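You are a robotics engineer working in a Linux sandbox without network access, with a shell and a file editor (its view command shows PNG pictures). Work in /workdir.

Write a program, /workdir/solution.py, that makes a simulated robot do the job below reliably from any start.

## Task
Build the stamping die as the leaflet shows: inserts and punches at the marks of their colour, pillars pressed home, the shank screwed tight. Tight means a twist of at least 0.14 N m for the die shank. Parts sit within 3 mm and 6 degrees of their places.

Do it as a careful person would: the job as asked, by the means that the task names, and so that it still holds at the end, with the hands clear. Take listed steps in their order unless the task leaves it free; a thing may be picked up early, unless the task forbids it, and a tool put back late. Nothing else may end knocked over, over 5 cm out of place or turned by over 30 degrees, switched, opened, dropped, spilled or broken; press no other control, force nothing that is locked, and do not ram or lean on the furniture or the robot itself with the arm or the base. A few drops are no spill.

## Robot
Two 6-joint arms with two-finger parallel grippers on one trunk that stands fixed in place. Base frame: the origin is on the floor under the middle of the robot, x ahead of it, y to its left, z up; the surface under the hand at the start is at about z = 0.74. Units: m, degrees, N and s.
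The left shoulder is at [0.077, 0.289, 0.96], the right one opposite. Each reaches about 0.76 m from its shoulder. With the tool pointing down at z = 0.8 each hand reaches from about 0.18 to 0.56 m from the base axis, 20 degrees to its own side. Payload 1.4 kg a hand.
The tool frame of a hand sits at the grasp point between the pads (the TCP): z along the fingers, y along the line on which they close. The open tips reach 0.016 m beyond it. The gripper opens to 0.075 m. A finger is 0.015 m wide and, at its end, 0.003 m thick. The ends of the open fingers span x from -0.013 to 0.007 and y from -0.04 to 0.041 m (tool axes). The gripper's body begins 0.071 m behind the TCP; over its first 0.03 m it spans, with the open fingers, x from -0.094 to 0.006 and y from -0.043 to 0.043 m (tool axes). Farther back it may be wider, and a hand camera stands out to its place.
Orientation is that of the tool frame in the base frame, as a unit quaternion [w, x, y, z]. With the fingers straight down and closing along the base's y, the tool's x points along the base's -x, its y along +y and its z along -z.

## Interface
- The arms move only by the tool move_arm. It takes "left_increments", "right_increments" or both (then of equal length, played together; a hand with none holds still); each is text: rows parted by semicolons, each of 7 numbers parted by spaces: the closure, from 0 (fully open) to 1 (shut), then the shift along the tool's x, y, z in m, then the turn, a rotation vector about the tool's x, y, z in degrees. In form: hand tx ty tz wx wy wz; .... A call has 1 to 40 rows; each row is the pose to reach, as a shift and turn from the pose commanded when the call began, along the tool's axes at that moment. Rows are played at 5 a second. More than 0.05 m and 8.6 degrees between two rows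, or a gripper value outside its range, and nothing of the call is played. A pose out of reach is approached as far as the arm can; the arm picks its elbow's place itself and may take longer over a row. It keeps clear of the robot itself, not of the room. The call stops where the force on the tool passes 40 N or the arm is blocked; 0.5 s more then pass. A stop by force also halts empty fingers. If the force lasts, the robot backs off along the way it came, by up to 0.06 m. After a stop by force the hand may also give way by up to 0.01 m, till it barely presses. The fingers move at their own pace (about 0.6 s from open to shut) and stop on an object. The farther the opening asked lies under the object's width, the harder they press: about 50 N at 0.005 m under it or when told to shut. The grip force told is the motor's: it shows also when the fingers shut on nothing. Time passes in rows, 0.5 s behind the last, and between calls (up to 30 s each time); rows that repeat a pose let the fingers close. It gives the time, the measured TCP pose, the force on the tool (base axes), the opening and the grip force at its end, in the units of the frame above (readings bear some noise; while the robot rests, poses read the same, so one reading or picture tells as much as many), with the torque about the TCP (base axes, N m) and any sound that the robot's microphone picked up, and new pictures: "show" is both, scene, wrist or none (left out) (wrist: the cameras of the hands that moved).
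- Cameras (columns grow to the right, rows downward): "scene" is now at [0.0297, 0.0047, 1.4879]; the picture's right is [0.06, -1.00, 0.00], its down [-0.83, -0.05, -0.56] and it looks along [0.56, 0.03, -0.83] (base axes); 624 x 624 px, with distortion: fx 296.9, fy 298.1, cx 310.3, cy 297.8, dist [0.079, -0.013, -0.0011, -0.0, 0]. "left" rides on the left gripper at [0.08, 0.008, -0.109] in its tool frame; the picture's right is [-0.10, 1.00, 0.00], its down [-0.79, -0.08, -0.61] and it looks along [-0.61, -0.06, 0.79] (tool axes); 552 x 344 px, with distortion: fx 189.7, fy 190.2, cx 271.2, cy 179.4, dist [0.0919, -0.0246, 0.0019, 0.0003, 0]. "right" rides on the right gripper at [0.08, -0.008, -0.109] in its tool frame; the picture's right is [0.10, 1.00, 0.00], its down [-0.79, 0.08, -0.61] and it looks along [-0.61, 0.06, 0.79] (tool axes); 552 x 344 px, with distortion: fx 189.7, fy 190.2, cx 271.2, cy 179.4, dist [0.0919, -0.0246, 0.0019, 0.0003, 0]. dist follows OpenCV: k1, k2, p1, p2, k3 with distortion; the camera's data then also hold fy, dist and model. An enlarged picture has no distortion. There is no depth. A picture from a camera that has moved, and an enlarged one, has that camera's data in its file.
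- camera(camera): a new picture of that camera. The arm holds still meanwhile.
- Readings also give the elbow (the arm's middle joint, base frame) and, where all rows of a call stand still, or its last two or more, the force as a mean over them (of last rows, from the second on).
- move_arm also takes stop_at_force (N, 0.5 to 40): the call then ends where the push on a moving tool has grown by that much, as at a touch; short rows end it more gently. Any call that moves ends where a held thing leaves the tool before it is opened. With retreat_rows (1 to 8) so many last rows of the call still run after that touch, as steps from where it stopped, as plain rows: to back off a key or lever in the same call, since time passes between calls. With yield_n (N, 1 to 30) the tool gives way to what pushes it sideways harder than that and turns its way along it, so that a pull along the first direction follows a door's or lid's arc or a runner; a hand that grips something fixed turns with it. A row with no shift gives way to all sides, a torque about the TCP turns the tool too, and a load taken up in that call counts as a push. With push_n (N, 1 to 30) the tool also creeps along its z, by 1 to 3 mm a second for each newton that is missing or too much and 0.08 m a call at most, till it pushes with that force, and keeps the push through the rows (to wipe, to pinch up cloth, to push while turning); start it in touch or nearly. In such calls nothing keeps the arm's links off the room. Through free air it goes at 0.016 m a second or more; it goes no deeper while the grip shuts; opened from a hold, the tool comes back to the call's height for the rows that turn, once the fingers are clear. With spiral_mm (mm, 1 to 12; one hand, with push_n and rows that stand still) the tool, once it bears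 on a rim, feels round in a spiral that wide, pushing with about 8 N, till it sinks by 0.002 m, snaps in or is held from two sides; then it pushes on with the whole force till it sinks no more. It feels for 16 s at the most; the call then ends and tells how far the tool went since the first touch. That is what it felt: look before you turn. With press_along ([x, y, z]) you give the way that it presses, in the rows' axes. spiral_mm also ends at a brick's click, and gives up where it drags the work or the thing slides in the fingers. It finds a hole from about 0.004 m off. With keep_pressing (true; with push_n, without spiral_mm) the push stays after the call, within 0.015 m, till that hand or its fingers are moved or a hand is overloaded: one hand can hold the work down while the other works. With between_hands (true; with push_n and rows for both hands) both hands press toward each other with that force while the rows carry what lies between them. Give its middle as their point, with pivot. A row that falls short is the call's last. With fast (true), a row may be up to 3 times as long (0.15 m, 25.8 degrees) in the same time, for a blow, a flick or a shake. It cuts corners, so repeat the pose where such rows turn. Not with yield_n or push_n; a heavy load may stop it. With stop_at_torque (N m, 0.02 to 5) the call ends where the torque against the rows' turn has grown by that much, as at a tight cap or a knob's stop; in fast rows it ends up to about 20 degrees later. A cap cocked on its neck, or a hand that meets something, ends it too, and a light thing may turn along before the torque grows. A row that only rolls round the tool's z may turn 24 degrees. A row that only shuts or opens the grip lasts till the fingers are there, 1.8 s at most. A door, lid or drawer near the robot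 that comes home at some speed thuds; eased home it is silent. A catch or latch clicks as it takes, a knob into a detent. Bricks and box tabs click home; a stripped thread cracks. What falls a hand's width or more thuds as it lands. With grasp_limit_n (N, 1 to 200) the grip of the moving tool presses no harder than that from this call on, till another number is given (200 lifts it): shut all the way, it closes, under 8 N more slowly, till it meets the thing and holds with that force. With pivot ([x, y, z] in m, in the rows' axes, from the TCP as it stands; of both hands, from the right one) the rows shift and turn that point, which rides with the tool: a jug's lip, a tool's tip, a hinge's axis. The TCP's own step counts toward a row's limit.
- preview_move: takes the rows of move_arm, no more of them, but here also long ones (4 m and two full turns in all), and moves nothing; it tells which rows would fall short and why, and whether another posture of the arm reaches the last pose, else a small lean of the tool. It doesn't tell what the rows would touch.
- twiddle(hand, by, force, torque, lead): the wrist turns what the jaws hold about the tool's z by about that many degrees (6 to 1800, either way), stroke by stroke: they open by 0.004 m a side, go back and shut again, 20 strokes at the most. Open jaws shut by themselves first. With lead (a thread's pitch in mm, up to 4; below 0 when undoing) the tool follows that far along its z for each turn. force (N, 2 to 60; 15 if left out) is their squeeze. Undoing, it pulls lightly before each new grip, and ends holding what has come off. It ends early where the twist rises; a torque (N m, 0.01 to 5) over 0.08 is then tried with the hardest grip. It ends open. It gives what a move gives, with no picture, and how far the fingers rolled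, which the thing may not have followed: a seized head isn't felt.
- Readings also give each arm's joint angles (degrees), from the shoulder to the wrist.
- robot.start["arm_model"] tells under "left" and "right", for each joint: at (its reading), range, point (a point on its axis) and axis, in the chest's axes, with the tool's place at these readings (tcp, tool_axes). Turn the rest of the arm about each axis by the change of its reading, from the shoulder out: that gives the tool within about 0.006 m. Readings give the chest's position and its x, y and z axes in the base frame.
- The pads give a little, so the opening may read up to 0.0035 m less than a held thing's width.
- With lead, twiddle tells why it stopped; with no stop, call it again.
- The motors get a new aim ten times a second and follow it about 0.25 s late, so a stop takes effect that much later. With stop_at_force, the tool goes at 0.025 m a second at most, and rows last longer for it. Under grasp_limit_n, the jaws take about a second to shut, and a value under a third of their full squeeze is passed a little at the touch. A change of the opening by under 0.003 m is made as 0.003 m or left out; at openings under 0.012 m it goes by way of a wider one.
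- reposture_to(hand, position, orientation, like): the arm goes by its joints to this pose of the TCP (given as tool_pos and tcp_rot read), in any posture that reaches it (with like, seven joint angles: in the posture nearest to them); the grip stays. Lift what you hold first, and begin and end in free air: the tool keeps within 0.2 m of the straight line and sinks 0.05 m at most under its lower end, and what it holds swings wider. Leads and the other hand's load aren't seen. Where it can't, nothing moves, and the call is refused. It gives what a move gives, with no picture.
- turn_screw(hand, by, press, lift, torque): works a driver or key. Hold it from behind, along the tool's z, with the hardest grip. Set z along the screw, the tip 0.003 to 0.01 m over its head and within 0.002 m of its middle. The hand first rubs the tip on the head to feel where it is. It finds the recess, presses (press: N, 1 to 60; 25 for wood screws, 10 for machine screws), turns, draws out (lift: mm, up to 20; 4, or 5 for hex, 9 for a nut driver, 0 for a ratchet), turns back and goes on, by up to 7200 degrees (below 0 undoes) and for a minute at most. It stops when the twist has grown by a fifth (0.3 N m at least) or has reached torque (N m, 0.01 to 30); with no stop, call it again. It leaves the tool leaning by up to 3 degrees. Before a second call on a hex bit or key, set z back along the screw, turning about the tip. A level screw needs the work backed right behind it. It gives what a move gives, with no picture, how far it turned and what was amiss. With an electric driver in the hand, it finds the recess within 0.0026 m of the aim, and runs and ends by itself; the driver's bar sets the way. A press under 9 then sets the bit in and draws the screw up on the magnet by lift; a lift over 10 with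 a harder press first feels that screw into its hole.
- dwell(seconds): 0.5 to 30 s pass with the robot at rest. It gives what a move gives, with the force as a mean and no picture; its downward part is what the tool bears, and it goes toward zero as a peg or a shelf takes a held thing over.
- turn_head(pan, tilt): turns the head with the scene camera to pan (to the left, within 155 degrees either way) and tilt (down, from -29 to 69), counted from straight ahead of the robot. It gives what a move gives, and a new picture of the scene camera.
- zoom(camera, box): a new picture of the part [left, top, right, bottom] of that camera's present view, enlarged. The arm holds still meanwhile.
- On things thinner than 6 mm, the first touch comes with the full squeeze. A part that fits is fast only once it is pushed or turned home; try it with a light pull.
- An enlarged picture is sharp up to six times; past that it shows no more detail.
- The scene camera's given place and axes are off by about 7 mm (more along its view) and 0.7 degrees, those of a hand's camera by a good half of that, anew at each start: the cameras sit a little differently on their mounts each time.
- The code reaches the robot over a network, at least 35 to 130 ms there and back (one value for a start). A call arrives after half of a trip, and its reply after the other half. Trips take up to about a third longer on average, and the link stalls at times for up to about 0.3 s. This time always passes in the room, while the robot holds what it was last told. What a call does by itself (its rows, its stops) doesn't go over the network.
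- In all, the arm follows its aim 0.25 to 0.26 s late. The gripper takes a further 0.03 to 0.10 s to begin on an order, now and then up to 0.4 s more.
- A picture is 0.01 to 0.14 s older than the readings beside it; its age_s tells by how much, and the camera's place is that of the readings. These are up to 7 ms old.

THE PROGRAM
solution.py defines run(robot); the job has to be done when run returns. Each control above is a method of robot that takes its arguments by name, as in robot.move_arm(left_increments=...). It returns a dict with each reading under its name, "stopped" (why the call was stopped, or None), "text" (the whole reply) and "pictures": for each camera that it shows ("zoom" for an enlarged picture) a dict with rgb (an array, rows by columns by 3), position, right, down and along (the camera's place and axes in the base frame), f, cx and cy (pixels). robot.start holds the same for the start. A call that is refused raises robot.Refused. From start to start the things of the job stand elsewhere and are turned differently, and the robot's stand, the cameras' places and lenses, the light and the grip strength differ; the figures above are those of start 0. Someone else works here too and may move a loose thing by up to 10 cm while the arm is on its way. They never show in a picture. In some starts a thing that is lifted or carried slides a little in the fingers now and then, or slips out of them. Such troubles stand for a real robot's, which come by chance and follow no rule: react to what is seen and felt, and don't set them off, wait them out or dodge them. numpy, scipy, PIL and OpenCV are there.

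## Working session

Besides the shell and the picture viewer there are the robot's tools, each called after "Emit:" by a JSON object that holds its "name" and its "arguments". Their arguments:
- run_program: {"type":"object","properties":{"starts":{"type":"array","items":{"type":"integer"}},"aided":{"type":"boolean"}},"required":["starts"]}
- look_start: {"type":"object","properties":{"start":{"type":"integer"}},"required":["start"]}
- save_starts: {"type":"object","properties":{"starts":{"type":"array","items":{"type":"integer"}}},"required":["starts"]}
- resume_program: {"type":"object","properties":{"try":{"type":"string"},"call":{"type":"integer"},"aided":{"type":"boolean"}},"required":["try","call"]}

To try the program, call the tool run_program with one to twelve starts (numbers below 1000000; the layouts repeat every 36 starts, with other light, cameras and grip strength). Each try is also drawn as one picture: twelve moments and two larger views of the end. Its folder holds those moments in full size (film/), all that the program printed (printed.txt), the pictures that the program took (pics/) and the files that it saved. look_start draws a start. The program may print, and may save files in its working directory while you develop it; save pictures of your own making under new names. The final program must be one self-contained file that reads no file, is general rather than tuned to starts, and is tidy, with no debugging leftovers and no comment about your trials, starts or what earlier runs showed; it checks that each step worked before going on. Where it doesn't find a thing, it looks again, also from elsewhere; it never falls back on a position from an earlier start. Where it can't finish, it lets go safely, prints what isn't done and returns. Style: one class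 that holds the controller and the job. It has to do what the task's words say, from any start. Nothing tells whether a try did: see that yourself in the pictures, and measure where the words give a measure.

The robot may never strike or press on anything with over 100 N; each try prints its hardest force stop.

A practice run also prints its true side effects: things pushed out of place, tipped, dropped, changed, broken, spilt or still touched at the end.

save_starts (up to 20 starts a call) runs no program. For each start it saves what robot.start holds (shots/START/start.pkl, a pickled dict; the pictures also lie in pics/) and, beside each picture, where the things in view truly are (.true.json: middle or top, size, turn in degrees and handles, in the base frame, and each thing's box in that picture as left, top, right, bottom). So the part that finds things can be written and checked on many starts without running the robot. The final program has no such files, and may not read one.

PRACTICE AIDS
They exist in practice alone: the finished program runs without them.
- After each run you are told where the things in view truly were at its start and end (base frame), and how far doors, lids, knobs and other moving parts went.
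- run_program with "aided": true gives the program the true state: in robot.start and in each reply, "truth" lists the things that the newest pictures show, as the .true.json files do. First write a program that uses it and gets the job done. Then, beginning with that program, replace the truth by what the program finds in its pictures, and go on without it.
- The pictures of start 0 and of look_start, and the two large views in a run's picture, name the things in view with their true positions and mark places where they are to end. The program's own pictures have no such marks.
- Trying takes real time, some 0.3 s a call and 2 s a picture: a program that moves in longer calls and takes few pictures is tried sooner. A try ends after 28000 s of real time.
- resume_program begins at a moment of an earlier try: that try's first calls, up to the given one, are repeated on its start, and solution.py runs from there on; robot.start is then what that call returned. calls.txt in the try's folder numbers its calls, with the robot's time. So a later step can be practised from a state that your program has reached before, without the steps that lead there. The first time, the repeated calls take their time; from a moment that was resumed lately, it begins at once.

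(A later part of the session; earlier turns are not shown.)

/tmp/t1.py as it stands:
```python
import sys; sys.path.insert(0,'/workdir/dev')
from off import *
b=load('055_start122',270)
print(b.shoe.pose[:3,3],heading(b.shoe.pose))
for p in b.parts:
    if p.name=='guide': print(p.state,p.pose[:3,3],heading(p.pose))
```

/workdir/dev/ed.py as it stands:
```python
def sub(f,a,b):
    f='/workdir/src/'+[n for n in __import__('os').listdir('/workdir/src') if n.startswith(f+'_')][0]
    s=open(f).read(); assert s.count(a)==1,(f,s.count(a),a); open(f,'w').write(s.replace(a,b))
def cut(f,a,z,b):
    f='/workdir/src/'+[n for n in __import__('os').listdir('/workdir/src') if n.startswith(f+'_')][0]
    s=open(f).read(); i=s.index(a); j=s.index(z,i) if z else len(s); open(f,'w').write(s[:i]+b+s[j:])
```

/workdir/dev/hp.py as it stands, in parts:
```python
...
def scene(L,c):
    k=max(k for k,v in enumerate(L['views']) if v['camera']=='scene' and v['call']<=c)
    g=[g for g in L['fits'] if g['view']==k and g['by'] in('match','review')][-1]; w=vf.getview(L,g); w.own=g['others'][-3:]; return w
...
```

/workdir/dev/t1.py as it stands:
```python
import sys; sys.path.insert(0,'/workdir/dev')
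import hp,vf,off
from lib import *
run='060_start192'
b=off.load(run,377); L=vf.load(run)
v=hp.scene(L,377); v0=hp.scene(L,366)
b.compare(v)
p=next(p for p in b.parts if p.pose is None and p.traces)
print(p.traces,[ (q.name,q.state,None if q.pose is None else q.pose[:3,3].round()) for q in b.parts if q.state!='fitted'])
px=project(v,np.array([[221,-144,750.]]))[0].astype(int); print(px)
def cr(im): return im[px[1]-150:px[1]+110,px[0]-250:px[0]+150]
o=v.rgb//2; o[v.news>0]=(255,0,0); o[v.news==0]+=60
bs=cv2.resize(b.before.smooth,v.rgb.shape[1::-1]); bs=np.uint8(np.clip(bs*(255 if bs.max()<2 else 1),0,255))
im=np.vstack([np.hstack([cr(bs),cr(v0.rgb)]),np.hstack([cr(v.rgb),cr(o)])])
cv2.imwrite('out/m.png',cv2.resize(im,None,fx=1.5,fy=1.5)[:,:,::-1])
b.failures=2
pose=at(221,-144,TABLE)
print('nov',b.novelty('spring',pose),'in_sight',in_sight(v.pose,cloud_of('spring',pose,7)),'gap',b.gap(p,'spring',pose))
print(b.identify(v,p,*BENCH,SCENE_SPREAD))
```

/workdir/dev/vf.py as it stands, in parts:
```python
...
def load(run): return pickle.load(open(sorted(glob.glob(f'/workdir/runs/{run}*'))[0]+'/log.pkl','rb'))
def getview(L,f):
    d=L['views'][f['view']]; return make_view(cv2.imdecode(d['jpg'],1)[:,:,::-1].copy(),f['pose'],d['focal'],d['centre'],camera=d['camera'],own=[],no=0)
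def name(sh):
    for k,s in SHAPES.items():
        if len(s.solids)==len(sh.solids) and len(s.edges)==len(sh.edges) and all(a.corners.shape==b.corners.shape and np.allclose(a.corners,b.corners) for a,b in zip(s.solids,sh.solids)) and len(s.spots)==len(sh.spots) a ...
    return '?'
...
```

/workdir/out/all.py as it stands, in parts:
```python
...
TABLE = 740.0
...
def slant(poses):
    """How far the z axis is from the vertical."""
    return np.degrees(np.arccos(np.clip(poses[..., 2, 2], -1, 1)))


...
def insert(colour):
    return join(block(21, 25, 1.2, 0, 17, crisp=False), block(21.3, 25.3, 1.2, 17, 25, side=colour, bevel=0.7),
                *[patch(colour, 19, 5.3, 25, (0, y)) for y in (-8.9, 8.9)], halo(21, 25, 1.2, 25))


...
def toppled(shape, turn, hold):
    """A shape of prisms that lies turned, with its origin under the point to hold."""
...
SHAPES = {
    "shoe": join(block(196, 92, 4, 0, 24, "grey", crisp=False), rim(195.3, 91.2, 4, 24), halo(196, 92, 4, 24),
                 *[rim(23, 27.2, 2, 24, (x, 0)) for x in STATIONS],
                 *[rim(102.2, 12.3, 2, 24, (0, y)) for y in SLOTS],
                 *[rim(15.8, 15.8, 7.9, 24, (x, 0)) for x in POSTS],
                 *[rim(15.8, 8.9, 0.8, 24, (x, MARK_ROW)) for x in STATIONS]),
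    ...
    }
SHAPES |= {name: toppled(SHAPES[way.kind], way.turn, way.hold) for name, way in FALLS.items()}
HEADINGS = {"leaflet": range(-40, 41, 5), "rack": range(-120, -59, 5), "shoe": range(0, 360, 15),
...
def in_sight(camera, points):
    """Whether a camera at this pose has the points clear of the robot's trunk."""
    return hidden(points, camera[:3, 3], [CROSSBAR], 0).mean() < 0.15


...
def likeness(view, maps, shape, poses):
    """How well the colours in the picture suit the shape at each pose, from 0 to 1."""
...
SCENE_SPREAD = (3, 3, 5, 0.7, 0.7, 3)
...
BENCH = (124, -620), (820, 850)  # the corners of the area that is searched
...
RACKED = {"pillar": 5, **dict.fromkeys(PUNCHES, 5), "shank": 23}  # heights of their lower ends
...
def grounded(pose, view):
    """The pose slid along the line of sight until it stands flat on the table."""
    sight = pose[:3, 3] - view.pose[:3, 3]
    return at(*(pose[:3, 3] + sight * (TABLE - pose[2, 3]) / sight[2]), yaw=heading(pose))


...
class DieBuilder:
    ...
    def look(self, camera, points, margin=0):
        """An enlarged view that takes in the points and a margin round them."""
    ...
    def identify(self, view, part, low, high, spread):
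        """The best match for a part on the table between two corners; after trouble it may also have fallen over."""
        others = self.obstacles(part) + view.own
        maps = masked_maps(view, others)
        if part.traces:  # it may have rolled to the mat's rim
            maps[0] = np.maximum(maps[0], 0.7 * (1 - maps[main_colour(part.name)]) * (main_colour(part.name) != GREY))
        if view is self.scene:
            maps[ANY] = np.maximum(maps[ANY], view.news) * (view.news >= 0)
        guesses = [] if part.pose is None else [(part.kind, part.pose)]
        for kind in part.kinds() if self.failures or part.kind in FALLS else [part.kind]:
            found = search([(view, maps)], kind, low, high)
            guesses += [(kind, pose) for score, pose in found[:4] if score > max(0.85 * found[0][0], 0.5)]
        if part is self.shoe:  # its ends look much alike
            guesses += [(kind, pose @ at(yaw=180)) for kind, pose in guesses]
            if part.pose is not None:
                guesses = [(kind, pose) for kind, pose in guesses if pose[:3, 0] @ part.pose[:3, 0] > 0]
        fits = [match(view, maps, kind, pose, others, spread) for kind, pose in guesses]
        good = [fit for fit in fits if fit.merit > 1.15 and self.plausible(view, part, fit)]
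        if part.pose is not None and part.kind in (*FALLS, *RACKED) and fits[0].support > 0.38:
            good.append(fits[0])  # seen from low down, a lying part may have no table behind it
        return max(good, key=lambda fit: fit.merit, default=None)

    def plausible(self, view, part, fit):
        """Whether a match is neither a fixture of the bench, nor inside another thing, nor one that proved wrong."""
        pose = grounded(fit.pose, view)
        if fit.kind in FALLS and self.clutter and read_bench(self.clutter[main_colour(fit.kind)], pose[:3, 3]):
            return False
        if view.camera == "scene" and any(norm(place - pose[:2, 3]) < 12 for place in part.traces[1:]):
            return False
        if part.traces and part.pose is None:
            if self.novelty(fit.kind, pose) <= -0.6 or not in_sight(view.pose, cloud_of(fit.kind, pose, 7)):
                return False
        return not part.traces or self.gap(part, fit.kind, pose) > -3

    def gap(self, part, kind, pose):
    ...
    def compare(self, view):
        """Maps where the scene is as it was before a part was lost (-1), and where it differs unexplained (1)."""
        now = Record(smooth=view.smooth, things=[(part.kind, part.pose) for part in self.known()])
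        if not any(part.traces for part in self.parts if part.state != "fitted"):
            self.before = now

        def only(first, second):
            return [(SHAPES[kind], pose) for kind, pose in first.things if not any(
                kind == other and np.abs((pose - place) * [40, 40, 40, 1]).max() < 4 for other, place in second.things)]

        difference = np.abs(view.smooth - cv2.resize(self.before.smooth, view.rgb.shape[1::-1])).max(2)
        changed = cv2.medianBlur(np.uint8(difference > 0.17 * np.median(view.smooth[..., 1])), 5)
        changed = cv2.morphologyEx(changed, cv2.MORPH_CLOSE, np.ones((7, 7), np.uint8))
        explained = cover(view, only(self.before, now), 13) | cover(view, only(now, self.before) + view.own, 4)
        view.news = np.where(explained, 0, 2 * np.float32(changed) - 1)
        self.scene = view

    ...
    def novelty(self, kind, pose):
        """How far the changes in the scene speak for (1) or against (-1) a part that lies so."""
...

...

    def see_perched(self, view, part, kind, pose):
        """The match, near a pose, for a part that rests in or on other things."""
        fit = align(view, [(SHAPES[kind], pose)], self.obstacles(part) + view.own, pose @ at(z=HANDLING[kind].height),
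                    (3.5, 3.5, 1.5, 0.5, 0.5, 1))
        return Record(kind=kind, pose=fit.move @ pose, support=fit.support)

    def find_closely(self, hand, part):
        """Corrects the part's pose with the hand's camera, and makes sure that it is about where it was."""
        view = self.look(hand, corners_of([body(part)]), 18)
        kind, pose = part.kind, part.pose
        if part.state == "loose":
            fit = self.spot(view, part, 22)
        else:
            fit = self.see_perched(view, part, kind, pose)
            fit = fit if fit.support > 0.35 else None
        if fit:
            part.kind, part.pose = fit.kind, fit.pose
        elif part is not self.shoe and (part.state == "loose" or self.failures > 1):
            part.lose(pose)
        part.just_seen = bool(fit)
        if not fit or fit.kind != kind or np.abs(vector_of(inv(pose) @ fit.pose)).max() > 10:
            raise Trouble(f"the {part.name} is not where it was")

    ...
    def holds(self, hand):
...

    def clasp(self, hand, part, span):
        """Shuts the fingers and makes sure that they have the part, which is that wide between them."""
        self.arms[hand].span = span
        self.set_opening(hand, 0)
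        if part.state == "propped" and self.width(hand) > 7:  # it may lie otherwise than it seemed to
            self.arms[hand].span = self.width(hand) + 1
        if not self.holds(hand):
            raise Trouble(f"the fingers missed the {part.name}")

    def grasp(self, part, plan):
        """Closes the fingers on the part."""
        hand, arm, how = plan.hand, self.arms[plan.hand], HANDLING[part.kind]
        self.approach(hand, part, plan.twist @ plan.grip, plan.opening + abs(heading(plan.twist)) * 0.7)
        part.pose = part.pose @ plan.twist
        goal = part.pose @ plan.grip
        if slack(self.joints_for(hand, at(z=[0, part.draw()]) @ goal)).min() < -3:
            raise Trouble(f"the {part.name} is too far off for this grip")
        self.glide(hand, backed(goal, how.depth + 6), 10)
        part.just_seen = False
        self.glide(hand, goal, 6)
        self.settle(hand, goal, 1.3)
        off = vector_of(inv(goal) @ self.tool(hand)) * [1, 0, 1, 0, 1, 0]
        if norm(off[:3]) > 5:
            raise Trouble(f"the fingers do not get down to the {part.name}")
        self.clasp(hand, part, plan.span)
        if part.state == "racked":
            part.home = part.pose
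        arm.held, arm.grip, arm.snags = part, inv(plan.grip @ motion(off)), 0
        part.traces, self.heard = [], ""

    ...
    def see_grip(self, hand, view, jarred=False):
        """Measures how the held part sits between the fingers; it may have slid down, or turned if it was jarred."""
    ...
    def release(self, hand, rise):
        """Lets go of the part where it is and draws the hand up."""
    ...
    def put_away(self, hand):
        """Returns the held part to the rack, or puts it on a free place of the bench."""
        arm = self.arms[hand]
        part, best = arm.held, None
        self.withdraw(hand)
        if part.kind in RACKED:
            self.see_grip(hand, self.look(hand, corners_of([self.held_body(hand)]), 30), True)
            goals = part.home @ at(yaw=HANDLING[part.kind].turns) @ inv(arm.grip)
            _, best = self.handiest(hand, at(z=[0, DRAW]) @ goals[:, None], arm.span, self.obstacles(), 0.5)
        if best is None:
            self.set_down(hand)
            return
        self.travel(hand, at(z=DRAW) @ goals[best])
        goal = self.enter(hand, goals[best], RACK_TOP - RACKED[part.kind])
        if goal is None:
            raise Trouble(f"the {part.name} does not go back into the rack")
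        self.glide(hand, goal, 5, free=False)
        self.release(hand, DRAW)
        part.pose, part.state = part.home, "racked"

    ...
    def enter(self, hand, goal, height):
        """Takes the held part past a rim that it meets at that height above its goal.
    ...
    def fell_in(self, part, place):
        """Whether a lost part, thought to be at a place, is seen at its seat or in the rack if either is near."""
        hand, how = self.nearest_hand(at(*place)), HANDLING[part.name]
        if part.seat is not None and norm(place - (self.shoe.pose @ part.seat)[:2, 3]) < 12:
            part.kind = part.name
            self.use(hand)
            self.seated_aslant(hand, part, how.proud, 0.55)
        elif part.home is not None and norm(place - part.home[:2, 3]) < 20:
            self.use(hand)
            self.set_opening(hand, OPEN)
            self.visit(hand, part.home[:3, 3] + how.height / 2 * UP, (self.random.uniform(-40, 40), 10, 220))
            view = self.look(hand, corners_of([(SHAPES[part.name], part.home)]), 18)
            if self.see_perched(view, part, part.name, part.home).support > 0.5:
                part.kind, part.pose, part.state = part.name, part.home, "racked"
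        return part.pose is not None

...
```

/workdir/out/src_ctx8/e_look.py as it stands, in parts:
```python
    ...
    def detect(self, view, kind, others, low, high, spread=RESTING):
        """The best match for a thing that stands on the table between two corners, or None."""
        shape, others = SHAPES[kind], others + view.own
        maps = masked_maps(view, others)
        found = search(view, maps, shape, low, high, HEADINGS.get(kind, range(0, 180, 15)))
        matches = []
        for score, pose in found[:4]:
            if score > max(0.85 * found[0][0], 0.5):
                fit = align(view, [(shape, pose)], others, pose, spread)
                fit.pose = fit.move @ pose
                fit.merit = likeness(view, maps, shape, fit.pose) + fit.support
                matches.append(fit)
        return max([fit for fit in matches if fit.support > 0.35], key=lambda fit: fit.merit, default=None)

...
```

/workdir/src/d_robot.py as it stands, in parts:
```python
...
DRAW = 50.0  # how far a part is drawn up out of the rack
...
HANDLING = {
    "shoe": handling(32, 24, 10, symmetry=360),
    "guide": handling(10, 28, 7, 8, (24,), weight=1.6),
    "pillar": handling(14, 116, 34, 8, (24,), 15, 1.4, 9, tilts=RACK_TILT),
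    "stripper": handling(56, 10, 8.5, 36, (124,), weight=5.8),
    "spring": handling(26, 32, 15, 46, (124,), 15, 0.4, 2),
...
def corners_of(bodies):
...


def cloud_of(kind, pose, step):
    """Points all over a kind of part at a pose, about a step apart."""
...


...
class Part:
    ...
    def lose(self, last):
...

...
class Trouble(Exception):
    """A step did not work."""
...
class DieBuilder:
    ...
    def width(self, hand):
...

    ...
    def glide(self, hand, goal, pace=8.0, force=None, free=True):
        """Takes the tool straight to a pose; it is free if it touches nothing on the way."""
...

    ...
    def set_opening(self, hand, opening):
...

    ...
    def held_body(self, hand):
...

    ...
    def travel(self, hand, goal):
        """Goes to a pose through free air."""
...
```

View /workdir/out/m.png

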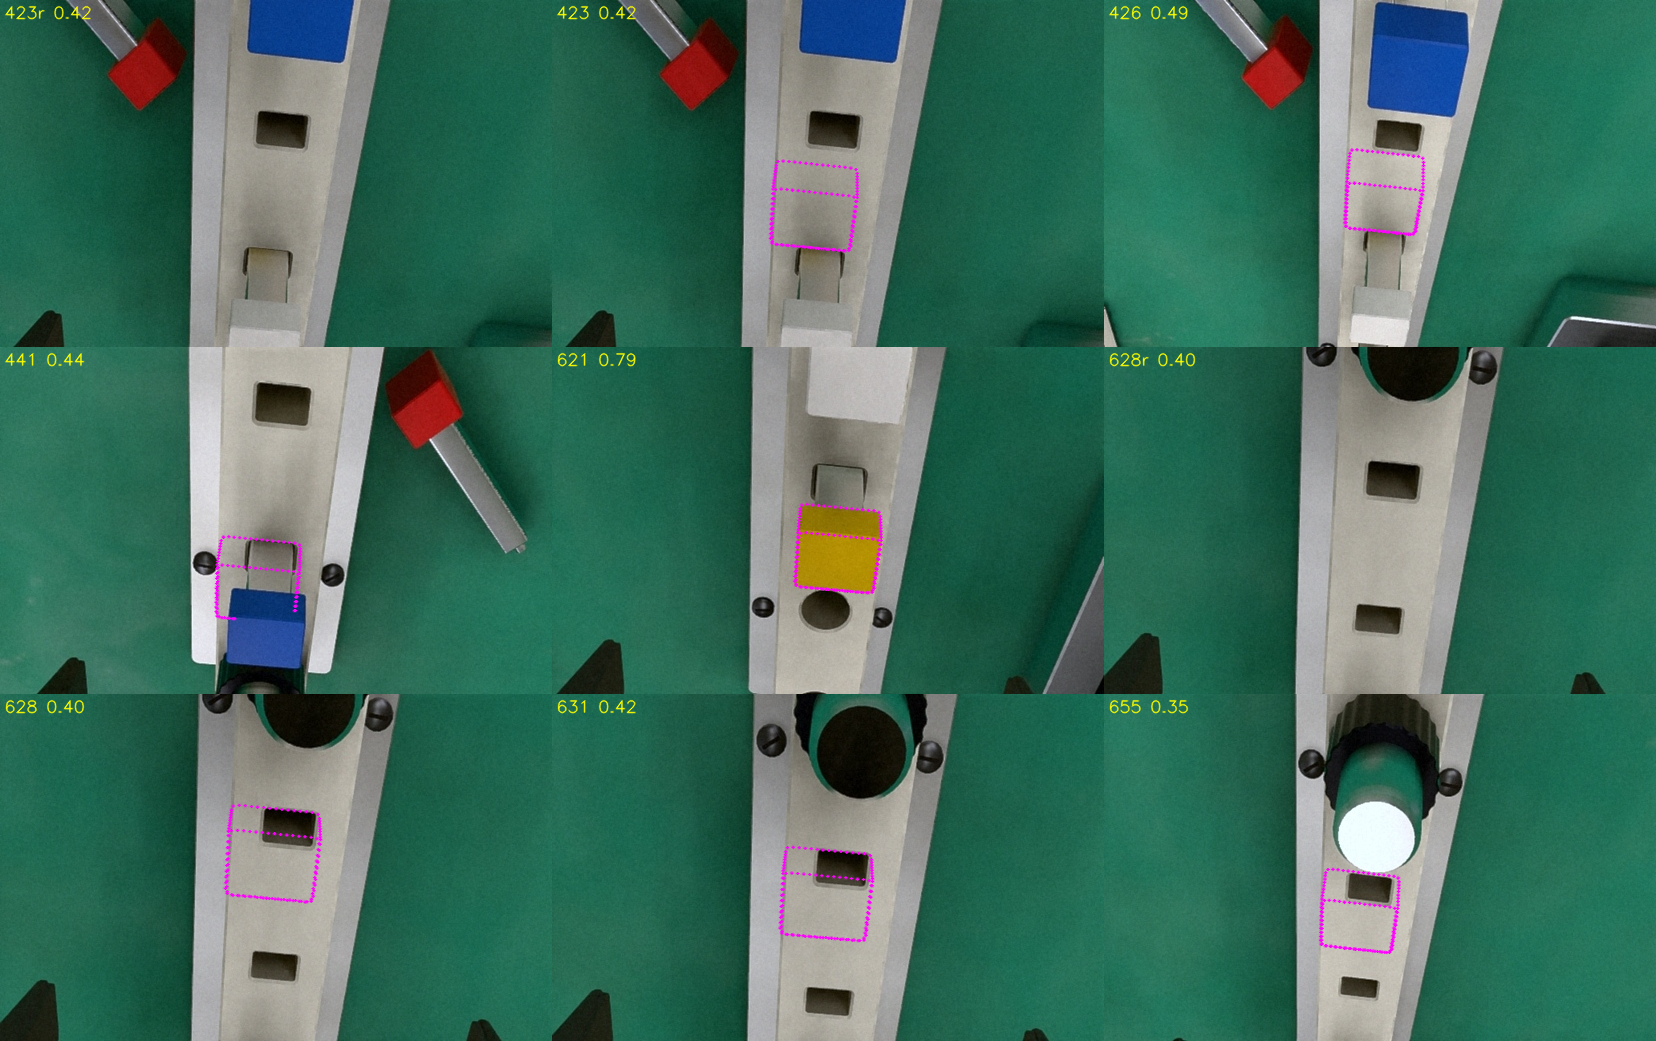

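```bash
cd /workdir; grep -n "^def " src/c_vision.py; sed -n '/^def likeness/,/^def search/p;/^def match/,$p' src/c_vision.py | head -90; sed -n '/^class Part/,/^def grips/p' src/d_robot.py | head -60
```

```text
4:def project(view, points):
9:def inside(view, pixels, border=0):
13:def read_maps(maps, layers, pixels):
18:def white_balance(rgb):
25:def colour_maps(image):
44:def edge_maps(image):
53:def hidden(points, eye, bodies, margin):
67:def in_sight(camera, points):
72:def cover(view, bodies, grow=2):
88:def visible_edges(view, bodies, others):
105:def linearise(view, edges, pivot):
113:def nearest_edges(image, pixels, normals, width):
132:def align(view, bodies, others, pivot, spread):
187:def likeness(view, maps, shape, poses):
200:def masked_maps(view, others):
207:def match(view, maps, kind, pose, others, spread):
215:def main_colour(kind):
221:def wire_score(view, shape, poses):
231:def search(sights, kind, low, high, rests=None):
def likeness(view, maps, shape, poses):
    """How well the colours in the picture suit the shape at each pose, from 0 to 1."""
    marks = np.vstack(shape.spots)
    points = carry(poses, marks[:, :3])
    normals = marks[:, 3:6] @ np.swapaxes(poses[..., :3, :3], -1, -2)
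    facing = (normals * (view.pose[:3, 3] - points)).sum(-1) > 0
    pixels, colours = project(view, points), marks[:, 6].astype(int)
    values = np.where(inside(view, pixels), read_maps(maps, colours, pixels), 0.4)
    groups = (colours[:, None] == np.unique(colours)).astype(float)
    shares = ((values * facing) @ groups + 0.25) / (facing @ groups + 0.5)
    return np.exp(np.log(shares).mean(-1))


def masked_maps(view, others):
    """Colour maps that say nothing either way where other things are."""
    maps = view.colours.copy()
    maps[:, cover(view, others)] = 0.4
    return maps


def match(view, maps, kind, pose, others, spread):
def match(view, maps, kind, pose, others, spread):
    """Aligns a kind of part with the view, starting from a pose, and rates it by its edges and colours."""
    """Aligns a kind of part with the view, starting from a pose, and rates it by its edges and colours."""
    fit = align(view, [(SHAPES[kind], pose)], others, pose, spread)
    fit = align(view, [(SHAPES[kind], pose)], others, pose, spread)
    fit.kind, fit.pose = kind, fit.move @ pose
    fit.kind, fit.pose = kind, fit.move @ pose
    fit.merit = fit.support + likeness(view, maps, SHAPES[kind], fit.pose) * (fit.support > 0.28)
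    fit.merit = fit.support + likeness(view, maps, SHAPES[kind], fit.pose) * (fit.support > 0.28)
    return fit
    return fit




def main_colour(kind):
def main_colour(kind):
    """The colour of most of a kind's spots that show from above."""
    """The colour of most of a kind's spots that show from above."""
    marks = np.vstack(SHAPES[kind].spots)
    marks = np.vstack(SHAPES[kind].spots)
    return np.bincount(marks[(marks[:, 6] > 0) & (marks[:, 5] > -0.5), 6].astype(int)).argmax()
    return np.bincount(marks[(marks[:, 6] > 0) & (marks[:, 5] > -0.5), 6].astype(int)).argmax()




def wire_score(view, shape, poses):
def wire_score(view, shape, poses):
    """How strong the picture's edges are along all edges of the shape, for each pose."""
    """How strong the picture's edges are along all edges of the shape, for each pose."""
    edges = np.vstack(shape.edges)
    edges = np.vstack(shape.edges)
    edges = edges[::len(edges) // 70 + 1]
    edges = edges[::len(edges) // 70 + 1]
    pixels = project(view, carry(poses, edges[:, :3]))
    pixels = project(view, carry(poses, edges[:, :3]))
    along = project(view, carry(poses, edges[:, :3] + edges[:, 3:])) - pixels
    along = project(view, carry(poses, edges[:, :3] + edges[:, 3:])) - pixels
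    layers = np.round(np.arctan2(along[..., 0], -along[..., 1]) * 8 / np.pi).astype(int) % 8
    layers = np.round(np.arctan2(along[..., 0], -along[..., 1]) * 8 / np.pi).astype(int) % 8
    return read_maps(view.soft, layers, pixels).mean(-1)
    return read_maps(view.soft, layers, pixels).mean(-1)




def search(sights, kind, low, high, rests=None):
def search(sights, kind, low, high, rests=None):
    """Likely poses, best first, of a kind of part between two corners, from views with their colour maps.

    It stands on the table, or else it may lean, at the heights that rests gives for each place.
    """
    shape = SHAPES[kind]
    marks = np.vstack(shape.spots)
    own = marks[marks[:, 6] > 0]
    length, width = np.ptp(own[:, :2], axis=0)
    step = np.clip(min(length, width) / 4, 4.0, 14.0)
    places = np.stack(np.meshgrid(*[np.arange(a, b, step) for a, b in zip(low, high)], [TABLE]), -1).reshape(-1, 3)
    places = rests(places) if rests else places
    coarse, middle = [], own[:, 2].mean() * UP
    for view, maps in sights:
        scale = view.focal / norm(view.pose[:3, 3] - [*(np.add(low, high) / 2), TABLE])
        window = int(np.clip(width, 16, 90) * scale) + 1
        near = cv2.blur(np.float32(maps[main_colour(kind)] > 0.35 + 0.15 * (not rests)), (window, window))
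        pixels = project(view, places + middle)
        places = places[np.where(inside(view, pixels), read_maps(near[None], 0, pixels) > 0.12, len(sights) > 1)]
        brush = np.ones((int((step + length / 16) * scale) | 1,) * 2, np.uint8)
        coarse.append((view, np.stack([0.7 * cv2.dilate(layer, brush) + 0.3 * layer for layer in maps])))
class Part:
    """A thing on the bench.

    Its state is fixed, loose, propped on other things, racked, stuck short of its seat, or fitted.
    Its kind is its name, or the way it lies if it has fallen over. Its pose is None while it is lost.
    Its traces are where it was lost and then where it was wrongly thought to be.
    """

    def __init__(self, name, pose=None, state="loose"):
        self.name, self.kind, self.pose, self.state = name, name, pose, state
        self.seat, self.home, self.traces, self.just_seen = None, pose, [], False

    def lose(self, last):
        self.pose, self.state = None, "loose"
        self.traces.append(last[:2, 3])

    def kinds(self):
        """The ways it can lie about."""
        stands = self.name == "pillar" or self.name not in RACKED
        return [self.name] * stands + [kind for kind, way in FALLS.items() if way.kind == self.name]

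    def draw(self):
        """How far it has to go straight up to come free."""
        return {"racked": DRAW, "loose": 12}.get(self.state, max(HANDLING[self.kind].rise, 25))


class Trouble(Exception):
    """A step did not work."""


def grips(kind, tilt, skew=0):
```

```bash
cd /workdir; cat > dev/t2.py <<'E'
import sys,glob,collections; sys.path.insert(0,'/workdir/dev')
import vf
from lib import *
R=collections.defaultdict(list)
for run in sorted(glob.glob('/workdir/runs/0[56]*'))[-42:]:
    run=run.split('/')[-1]
    try: L=vf.load(run)
    except Exception as e: continue
    for i,f in enumerate(L['fits']):
        if f['by'] in('see_perched','find_closely') and L['views'][f['view']]['camera']!='scene':
            k=vf.name(f['bodies'][0][0])
            if k not in RACKED: continue
            pose=f['move']@f['bodies'][0][1]
            if abs(pose[2,3]-TABLE-RACKED[k])>8 or slant(pose)>5: continue
            v=vf.getview(L,f)
            lk=float(likeness(v,v.colours,SHAPES[k],pose[None])[0])
            R[k].append((round(f['support'],2),round(lk,2),run[1:].replace('start',''),i))
for k,r in R.items():
    r.sort(); print(k,len(r),'support pct',np.percentile([x[0] for x in r],[25,50,90]).round(2),'lk',np.percentile([x[1] for x in r],[25,50,90]).round(2)); print('  ',[x for x in r if x[0]<0.66][:22])
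E
python3 dev/t2.py
```

```text
pillar 95 support pct [0.67 0.75 0.82] lk [0.51 0.58 0.74]
   [(np.float64(0.13), 0.5, '60_90', 576), (np.float64(0.15), 0.5, '60_90', 371), (np.float64(0.15), 0.66, '59_163', 339), (np.float64(0.17), 0.36, '60_90', 362), (np.float64(0.18), 0.98, '59_163', 458), (np.float64(0.29), 0.58, '59_163', 330), (np.float64(0.3), 0.84, '59_163', 357), (np.float64(0.31), 0.5, '60_90', 992), (np.float64(0.32), 0.5, '60_90', 780), (np.float64(0.34), 0.5, '60_90', 1832), (np.float64(0.34), 0.52, '57_55', 310), (np.float64(0.35), 0.5, '60_90', 1180), (np.float64(0.35), 0.5, '60_90', 1629), (np.float64(0.36), 0.5, '60_90', 1408), (np.float64(0.36), 0.5, '60_90', 2050), (np.float64(0.37), 0.5, '60_90', 478), (np.float64(0.38), 0.98, '59_163', 348), (np.float64(0.39), 0.5, '60_90', 396), (np.float64(0.44), 0.49, '57_19', 2938), (np.float64(0.64), 0.51, '57_60', 331), (np.float64(0.64), 0.52, '60_192', 274)]
red punch 39 support pct [0.77 0.82 0.86] lk [0.96 0.99 0.99]
   [(np.float64(0.42), 0.01, '60_92', 423), (np.float64(0.42), 0.01, '60_92', 432), (np.float64(0.44), 0.01, '60_92', 441), (np.float64(0.46), 0.01, '60_92', 429), (np.float64(0.49), 0.01, '60_92', 426), (np.float64(0.52), 0.01, '60_92', 435), (np.float64(0.56), 0.01, '60_92', 438)]
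yellow punch 31 support pct [0.78 0.81 0.84] lk [0.99 0.99 0.99]
   []
blue punch 43 support pct [0.48 0.81 0.88] lk [0.01 0.99 0.99]
   [(np.float64(0.26), 0.01, '60_92', 661), (np.float64(0.35), 0.01, '60_92', 655), (np.float64(0.37), 0.01, '60_92', 658), (np.float64(0.39), 0.01, '60_92', 646), (np.float64(0.4), 0.01, '60_92', 628), (np.float64(0.42), 0.01, '60_92', 631), (np.float64(0.42), 0.01, '60_92', 640), (np.float64(0.45), 0.01, '60_92', 634), (np.float64(0.45), 0.01, '60_92', 652), (np.float64(0.47), 0.01, '60_92', 649), (np.float64(0.48), 0.01, '60_92', 637), (np.float64(0.48), 0.01, '60_92', 643)]
grey punch 33 support pct [0.62 0.67 0.73] lk [0.99 0.99 0.99]
   [(np.float64(0.49), 0.99, '55_118', 842), (np.float64(0.49), 0.99, '56_21', 439), (np.float64(0.54), 0.99, '56_20', 513), (np.float64(0.59), 0.99, '60_188', 398), (np.float64(0.6), 0.99, '60_97', 490), (np.float64(0.61), 0.99, '56_23', 437), (np.float64(0.62), 0.99, '57_59', 614), (np.float64(0.62), 0.99, '59_127', 439), (np.float64(0.62), 0.99, '60_93', 404), (np.float64(0.64), 0.99, '56_20', 398), (np.float64(0.65), 0.99, '54_184', 416), (np.float64(0.65), 0.99, '55_119', 978), (np.float64(0.65), 0.99, '55_122', 1018), (np.float64(0.65), 0.99, '56_24', 405), (np.float64(0.65), 0.99, '57_57', 391)]
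shank 31 support pct [0.77 0.79 0.82] lk [0.78 0.81 0.89]
   []
```

```bash
cd /workdir; ALL=1 dev/tg 060_start90 250 345 170 | grep -v "travel\|TROUBLE" | sed -n '/DROP/,$p' | head -70; python3 dev/vf.py 060_start90 l 355 400 | awk '{print $1,$3,$4,$5,$6,$7,$8,$9}' | head -24
```

```text
[338 t662 f349] DROP pillar lift
[338 t662 f349] !! take injected drop
[339 t664 f349] glide [-2.4 -1.4 -4.3] C 146.4
[340 t664 f354] see_grip [-0.7 -0.5 0.1 0.1 2.8 -0. ] s0.63 [ 0.1 -0.4 1.8 0.1 -0.7 -0.1] s0.78 [-2.9 -0.3 -2.4 0.1 -0.1 -0.1] s0.78 [-3.1 -0.2 -2.4 0.1 -2. -0. ] s0.60 [
[342 t670 f354] glide [ 0.5 -1.4 11.5] C 137.6
[343 t671 f354] glide [-2. -1.4 -1.7] C 138.9
[344 t672 f354] glide [-1.7 -1.2 -1.9] 138.7
[345 t673 f354] glide [-1.1 -0.5 -1.4] 139.2
355 377 scene match stripper 1 0.74 [-0.02
356 377 scene match top plate 1 0.83
357 377 scene match holder 1 0.82 [
358 377 scene match spring 1 0.95 [
359 377 scene match spring 1 0.93 [
360 377 scene match bush 1 0.79 [
361 377 scene match bush 1 0.77 [
362 380 right see_perched pillar 1 0.17 [-0.96
363 386 scene review shoe 7 0.65 [
364 386 scene match stripper 1 0.74 [0.03
365 386 scene match top plate 1 0.83
366 386 scene match holder 1 0.82 [
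367 386 scene match spring 1 0.95 [
368 386 scene match spring 1 0.93 [
369 386 scene match bush 1 0.77 [
370 386 scene match bush 1 0.76 [
371 389 right see_perched pillar 1 0.15 [
372 395 scene review shoe 7 0.66 [
373 395 scene match stripper 1 0.74 [0.06
374 395 scene match top plate 1 0.83
375 395 scene match holder 1 0.82 [
376 395 scene match spring 1 0.95 [
377 395 scene match spring 1 0.94 [
378 395 scene match bush 1 0.78 [
```

```bash
cd /workdir; ALL=1 dev/tg 060_start90 345 470 150 | grep -v "travel\|TROUBLE" | cut -c1-150 | head -64; python3 dev/vf.py 060_start90 362r 362 371r 396r 363r 478r
```

```text
[345 t673 f354] glide [-1.1 -0.5 -1.4] 139.2
[346 t674 f354] glide [-1. -0.2 -1.1] 139.5
[347 t676 f354] glide [ 0.5 0.2 11.2] C 137.4
[348 t677 f354] glide [ 0.2 -2.1 -1.3] C 139.1
[349 t678 f354] glide [ 0. 0.7 -1.5] 138.9
[350 t680 f354] glide [ 0.6 0.8 11.7] C 137.8
[351 t681 f354] glide [ 1.2 -1.4 1.4] C 142.2
[352 t682 f354] glide [ 1. -0.5 1.3] 142.1
[353 t683 f354] glide [ 0.8 -0.1 1.4] 142.2
[354 t685 f354] glide [ 0.8 0.4 11.1] C 137.3
[355 t686 f354] glide [-0.5 -0.3 3.1] C 143.4
[356 t687 f354] glide [-0.4 0.8 -1. ] 139.2
[357 t688 f354] glide [-0.5 0.5 -1.4] 138.9
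[358 t690 f354] glide [ 0.8 0.8 10.8] C 136.9
[359 t691 f354] glide [ 1.1 -1.5 -1.2] C 138.8
[360 t692 f354] glide [-0.2 -0.6 -0.9] 139.1
[361 t694 f354] glide [ 3.3 1.6 10.2] C 136.3
[362 t695 f354] glide [ 0.6 -1.1 -0.6] C 138.8
[363 t696 f354] glide [0.5 0.3 0.7] 140.1
[364 t697 f354] glide [ 1.4 0.7 10.3] C 136.5
[365 t699 f354] glide [-1.1 -0.7 -2.8] C 136.7
[366 t700 f354] glide [-0.2 0.8 -0.3] 139.2
[367 t701 f354] glide [-0.3 -1. -1.4] C 124.7
[367 t701 f354] enter pillar right [ 1.9 -1.5 -0.7]
[368 t703 f354] glide [-1.8 -2.8 -0.6] C 109.5
[369 t704 f354] lean [0. 0. 0.] [484.9 -16.7 848.5] [-1.1, -1.1, -1.8]
[371 t707 f354] glide [ 3.3 -0.3 6.8] 165.3
[371 t707 f354] put_away right
[372 t708 f354] glide [ 0.9 -1.5 1.5] C 186.8
[374 t718 f354] free_hands
[377 t718 f362] review [] [] [ 0.6 0.6 -2.2 0.2 -0.1 -0. ] s0.66 8
[380 t730 f363] !! find_closely the pillar is not where it was
[381 t731 f363] glide [0.1 0.8 1.3] C 177.4
[383 t741 f363] free_hands
[386 t741 f371] review [] [] [ 0.6 0.6 -2.4 0.3 -0.1 0. ] s0.65 8
[389 t752 f372] !! find_closely the pillar is not where it was
[390 t754 f372] glide [-1. 0.7 -0.8] C 171.8
[392 t764 f372] free_hands
[395 t764 f396] review ['pillar'] [] [ 0.6 0.6 -2.2 0.2 -0.1 -0. ] s0.66 24
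[399 t777 f397] fell_in pillar False loose [0.39]
[399 t777 f397] leads pillar [[488.0, -12.0]]
[406 t787 f469] PROP propped lying pillar [471. -15. 776.] tilt 30 0.96
[406 t787 f469] PROP propped lying pillar [435. -15. 764.] tilt 33 0.89
[406 t787 f469] hunt pillar loose None 73 true []
[408 t800 f470] find_closely pillar [487.8 -54.7 745.4] [0.83]
[409 t801 f470] glide [-1.4 0. -1. ] 142.5
[410 t804 f470] glide [-1.2 0.1 0.3] 103.8
[411 t805 f470] grasp pillar w 12.7
[412 t807 f470] glide [-0.4 -0.5 1.8] 155.1
[412 t807 f470] take pillar right cost 0.83 tilt 15 open 32
[414 t811 f475] see_grip [-1.7 -0.3 0.4 0.3 -0.6 -0.1] s0.90 [-4.1 -0.2 -4.3 0.3 -0.2 -0.1] s0.91 [-3.4 -0.2 -1.2 0.1 -3.1 -0. ] s0.68 [-4.9 -0.1 -2.4
[414 t811 f476] see_die [ 0.5 -1.3 -2.1 -0.1 -0.2 0.1] s0.66
[415 t813 f476] glide [ 0.6 0.5 -0.8] 127.3
[416 t814 f476] glide [-0. 0.2 0.1] 123.1
[417 t815 f476] glide [0.6 0.6 1.4] C 110.5
[417 t815 f476] enter pillar right [0. 0. 0.]
[418 t816 f476] glide [0.6 0.6 1.8] C 105.8
[419 t818 f476] lean [-0. -0. -9.] [255.3 74.3 844.4] [-1.4, -1.5, 9.5]
[420 t818 f476] TEXT move_arm heard: snap
[420 t819 f476] lean [ -0. -0. -18.] [254.8 73.5 841.8] [0.2, 2.0, 19.1]
[420 t819 f476] press pillar True 'snap' 18.0 [ 0. -1.3 -2.3]
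[421 t821 f476] lean [0. 0. 0.] [256.2 74.7 844.6] [0.7, 1.3, 3.0]
[423 t825 f476] glide [ 1.2 -1.7 -1. ] 145.1
[425 t826 f477] see_die [ 1. -0.3 -2.3 -0.2 -0.1 -0.2] s0.64
```

View /workdir/out/m.png

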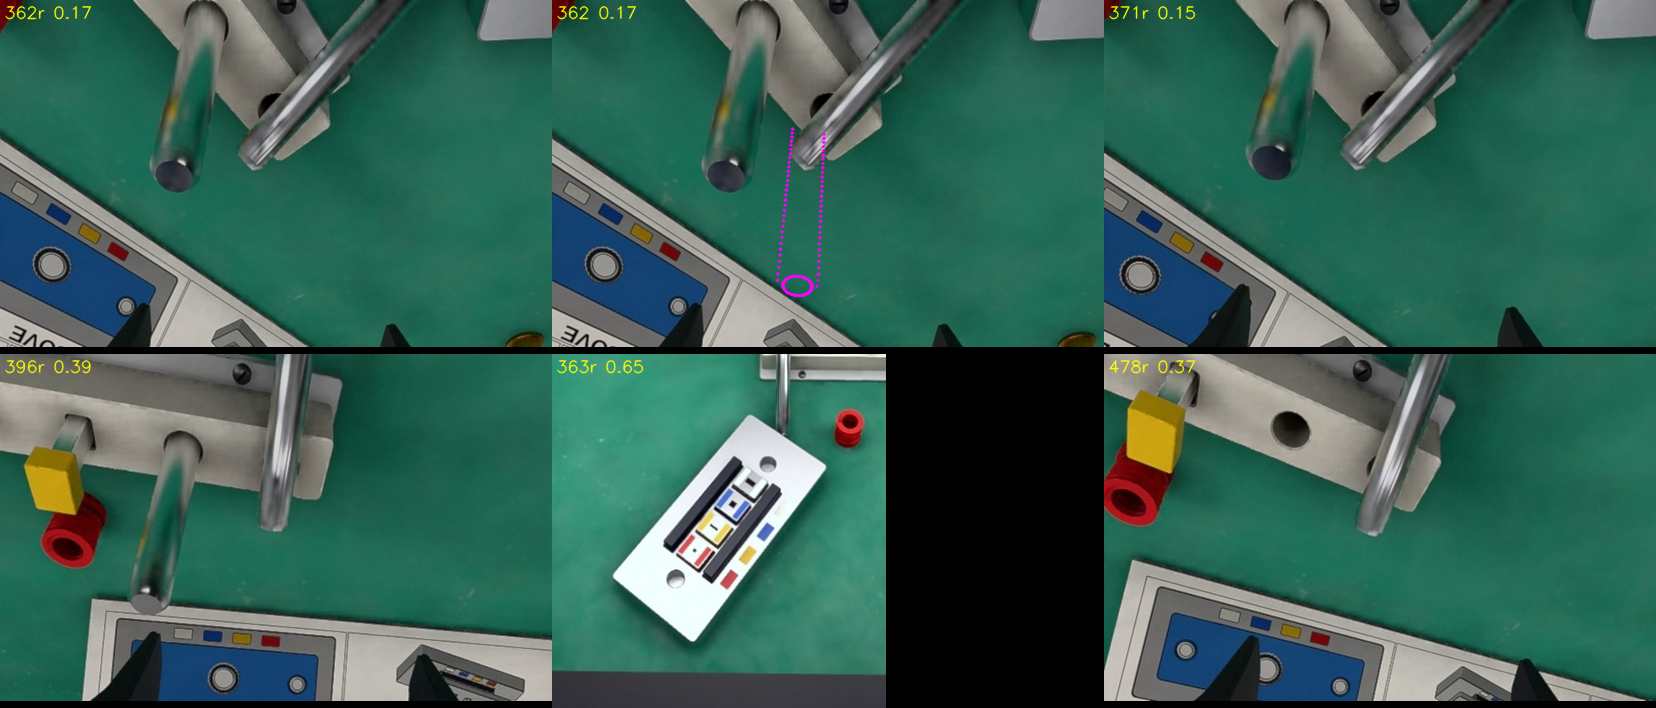

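```bash
cd /workdir; for r in runs/0[3-6]*; do if [ -f $r/trace.txt ]; then n=$(grep -c "DROP" $r/trace.txt); grep -h -B14 "] put_away" $r/trace.txt | grep -E "enter (pillar|shank|[a-z]+ punch)" | sed "s|^|$r inj$n |" ; fi; done | cut -c1-120 | head -20; echo; for r in runs/0[45]* runs/060*; do [ -f $r/trace.txt ] && ! grep -q DROP $r/trace.txt && grep -h TROUBLE $r/trace.txt | sed 's/.*TROUBLE //; s/row [0-9]* ([a-z ]*)//; s/\(red\|yellow\|blue\|grey\) //' | cut -c1-60 | sort -u; done | sort | uniq -c | sort -rn | head -30
```

```text
runs/040_start6 inj0 [1093 t1977 f247] enter yellow punch right None
runs/040_start6 inj0 [1097 t1987 f247] enter yellow punch right [-0.  0. -0.]
runs/040_start6 inj0 [1319 t2281 f267] enter yellow punch right [ 0.  -1.3  0. ]
runs/040_start6 inj0 [1565 t2590 f287] enter yellow punch right [ 1.7 -0.  -0.3]
runs/045_start43 inj0 [326 t627 f299] enter pillar left [-1.6  0.   0.7]
runs/055_start110 inj5 [842 t1695 f1054] enter blue punch right [0. 0. 0.]
runs/060_start90 inj1 [367 t701 f354] enter pillar right [ 1.9 -1.5 -0.7]
runs/060_start92 inj2 [550 t1029 f421] enter red punch right [-1.7 -0.   0.3]

     15 stopped in : the held thing left the tool; the commanded pos
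      9 the insert is not where it was.
      5 the guide is not where it was.
      4 the spring is not where it was.
      4 the pillar is not where it was.
      4 a straight move leaves the arm's reach.
      3 the fingers missed the insert.
      2 the shoe or the rack is not to be seen.
      2 the bush is not where it was.
      1 there is no way to take the punch.
      1 there is no way to take the pillar.
      1 there is no place to set the top plate down.
      1 there is no free way to a pose.
      1 the top plate is not where it was.
      1 the stripper cannot be reached.
      1 the punch is not where it was.
      1 the guide cannot be reached.
      1 the fingers missed the punch.
      1 the fingers missed the guide.
      1 the fingers do not get down to the insert.
      1 something new is in the way.
      1 no spring is to be found.
      1 cannot convert float NaN to integer.
      1 a pose is out of reach.
```

```bash
cd /workdir; cp -r src out/src_ctx16a; grep -h "] grasp .* on its \(face\|side\) w" runs/0[3-6]*/trace.txt | sed 's/.*grasp //; s/\(red\|yellow\|blue\|grey\) //' | awk '{k=$1" "$4; a[k]=a[k]" "$6} END{for(k in a)print k,a[k]}'
cat > dev/e27.py <<'E'
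from ed import *
sub('b','''SHAPES |= {name: toppled(''','''TWINS = {kind: kind.replace(one, other) for kind in FALLS for one, other in itertools.permutations(("face", "side"))
         if one in kind and kind.replace(one, other) in FALLS}  # ways to lie that only the fingers tell apart for sure
SHAPES |= {name: toppled(''')
sub('e','''        return max(good, key=lambda fit: fit.merit, default=None)''','''        return max(good, key=lambda fit: fit.merit - 0.1 * (fit.kind == TWINS.get(part.kind)), default=None)''')
sub('e','''        if part.traces and part.pose is None:
            if self.novelty(fit.kind, pose) <= -0.6 or not in_sight(view.pose, cloud_of(fit.kind, pose, 7)):
                return False
''','''        if part.traces and part.pose is None:
            stale = fit.merit < 1.5 and self.novelty(fit.kind, pose) <= -0.6
            if stale or not in_sight(view.pose, cloud_of(fit.kind, pose, 7)):
                return False
''')
sub('e','''        if not any(part.traces for part in self.parts if part.state != "fitted"):
            self.before = now
''','''        troubled = self.failures or any(part.traces for part in self.parts if part.state != "fitted")
        if self.before is None or not troubled:
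            self.before = now
''')
sub('f','''        return Record(kind=kind, pose=fit.move @ pose, support=fit.support)
''','''        pose = fit.move @ pose
        off_colour = kind in RACKED and likeness(view, view.colours, SHAPES[kind], pose) < 0.2
        return Record(kind=kind, pose=pose, support=0 if off_colour else fit.support)
''')
cut('f','''    def clasp(self''','''    def grasp(self''','''    def clasp(self, hand, part, span):
        """Shuts the fingers and makes sure that they have the part, which is that wide between them."""
        self.set_opening(hand, 0)
        felt, twin = self.width(hand) + 1, TWINS.get(part.kind)
        self.arms[hand].span = felt if part.state == "propped" and felt > 8 else span
        if twin and part.state == "loose" and abs(felt - HANDLING[twin].width) < 1.2:
            part.kind, part.just_seen = twin, True
            raise Trouble(f"the {part.name} lies otherwise than it seemed to")
        if not self.holds(hand):
            if part.state == "racked":
                part.lose(part.pose)
            raise Trouble(f"the fingers missed the {part.name}")

''')
sub('f','''        self.travel(hand, at(z=DRAW) @ goals[best])
        goal = self.enter(hand, goals[best], RACK_TOP - RACKED[part.kind])
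        if goal is None:
            raise Trouble(f"the {part.name} does not go back into the rack")
        self.glide(hand, goal, 5, free=False)
        self.release(hand, DRAW)
''','''        goal = goals[best]
        self.travel(hand, at(z=DRAW) @ goal)
        for height in (RACK_TOP - RACKED[part.kind], RACK_TOP - RACKED[part.kind] - 8):  # a punch has a thin nose
            goal = self.enter(hand, goal, height)
            if goal is None:
                raise Trouble(f"the {part.name} does not go back into the rack")
        self.glide(hand, goal, 5, free=False)
        self.see_grip(hand, self.look(hand, corners_of([self.held_body(hand)]), 30), True)
        if norm((self.held_body(hand)[1] - part.home)[:3, 3]) > 8:
            raise Trouble(f"the {part.name} is not in its hole of the rack")
        self.release(hand, DRAW)
''')
sub('g','''        elif part.home is not None and norm(place - part.home[:2, 3]) < 20:
''','''        elif part.home is not None and norm(place - part.home[:2, 3]) < 20 and not part.ruled_out(part.home, 20):
''')
sub('d','''    def kinds(self):''','''    def ruled_out(self, pose, radius=12):
        """Whether the part was wrongly thought to be about there."""
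        return any(norm(place - pose[:2, 3]) < radius for place in self.traces[1:])

    def kinds(self):''')
sub('e','''        if view.camera == "scene" and any(norm(place - pose[:2, 3]) < 12 for place in part.traces[1:]):''','''        if view.camera == "scene" and part.ruled_out(pose):''')
E
cd dev; python3 e27.py; cd ..; sed -n '/def __init__(self, robot/,/def joints/p' src/d_robot.py | head -40; grep -n "def held_body" -A4 src/d_robot.py; grep -n "def withdraw" -A16 src/d_robot.py
```

```text
guide side  27.1 27.4 27.6 27.2 27.5 27.5 27.7 27.4 27.7 27.3 27.6 27.6 27.6 27.6 27.6 27.6 27.6 27.3 28.3 27.6 27.6 27.3
insert face  24.6 24.4 24.6 24.4 24.4 24.5 24.5 24.5 24.5
punch side  14.0 14.4 14.0 14.0 14.0 14.0 14.2 13.9 14.3 14.1 14.0 14.3 14.4 14.1 14.1 14.0 14.0 14.3 14.3 13.9
punch face  18.2 18.2 18.2 18.4 18.2 18.2 17.8 16.4 17.9 17.9 17.9 17.9 17.9 18.3 17.9 17.9 17.9 18.3 18.0 18.0 18.2 18.2 18.2 18.2 17.8 18.4 18.0 18.4 18.0 18.0 18.0 18.3 18.0 18.3 18.0 18.0 18.0
insert side  20.4 20.4 20.5 20.5 20.5 20.5 20.5 20.5 20.5 20.5 20.5 20.5 20.5 20.5 20.5 20.3
    def __init__(self, robot):
        self.robot = robot
        self.reading = robot.start
        self.lenses = robot.start["pictures"]
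        self.gains = {name: white_balance(picture["rgb"]) for name, picture in self.lenses.items()}
        self.scene_error = np.eye(4)
        self.scene_pose = camera_pose(self.lenses["scene"])
        self.arms = {}
        for hand in SHOULDERS:
            mount = inv(self.read_tool(hand)) @ camera_pose(self.lenses[hand])
            self.arms[hand] = Record(mount=mount, eye=mount, base=np.eye(4), offsets=np.zeros(6), tip=np.eye(4),
                                     aim=self.joints(hand), lag=np.zeros(6), trim=np.zeros(6), force=np.zeros(3),
                                     lost=False, opening=OPEN, held=None, grip=None, span=None, snags=0)
        self.parts = [Part("leaflet", state="fixed"), Part("rack", state="fixed"), *map(Part, ("shoe", *LOOSE))]
        self.leaflet, self.rack, self.shoe = self.parts[:3]
        self.shoe.seat = np.eye(4)
        self.sightings = []
        self.stations = {}
        self.mat, self.clutter, self.before, self.scene = None, None, None, None
        self.heard = ""
        self.failures = 0
        self.random = np.random.default_rng(0)

    # ---- where the hands are

    def read_tool(self, hand):
        matrix = Rotation.from_quat(np.roll(self.reading[hand + "_tcp_rot"], -1)).as_matrix()
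        return read_pose(self.reading[hand + "_tool_pos"], matrix)

    def joints(self, hand):
325:    def held_body(self, hand):
326-        arm = self.arms[hand]
327-        return SHAPES[arm.held.kind], self.tool(hand) @ arm.grip
328-
329-    def hand_skin(self, hand, opening=None):
389:    def withdraw(self, hand):
390-        """Draws the hand up until it is clear of everything, as far as the arm reaches."""
391-        points, obstacles = self.hand_skin(hand), self.obstacles()
392-        poses = backed(self.tool(hand), np.arange(20, 150, 10))
393-        goal = None
394-        for pose, joints in zip(poses, self.joints_for(hand, poses)):
395-            if slack(joints) < 0:
396-                break
397-            goal = pose
398-            if self.room(hand, joints, points, obstacles) > 14:
399-                break
400-        if goal is not None:
401-            self.glide(hand, goal, free=False)
402-
403-    def use(self, working):
404-        """Takes the other hands out of the way and out of the scene camera's view."""
405-        for hand, shoulder in SHOULDERS.items():
```

```bash
cd /workdir; python3 dev/lib.py; cp out/all.py /tmp/all.py; awk 'length>120{print FILENAME": "FNR}' src/*; sed -i 's/^cv2.imwrite.*//' dev/t1.py; python3 dev/t1.py | tail -2 | cut -c1-100; cat > dev/t3.py <<'E'
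import sys; sys.path.insert(0,'/workdir/dev')
import hp,vf,off
from lib import *
print(TWINS.keys().__len__())
run='060_start192'
b=off.load(run,377); L=vf.load(run)
v=hp.scene(L,377); b.failures=2; b.compare(v)
p=next(p for p in b.parts if p.pose is None and p.traces)
f=b.identify(v,p,*BENCH,SCENE_SPREAD); print(f and (f.kind,f.merit,grounded(f.pose,v)[:3,3]))
E
python3 dev/t3.py
```

```text
       [   0.  ,   -0.  ,    1.  ,  738.02],
       [   0.  ,    0.  ,    0.  ,    1.  ]]))
16
('spring', np.float64(1.8972612483557438), array([ 220.82, -143.83,  740.  ]))
```

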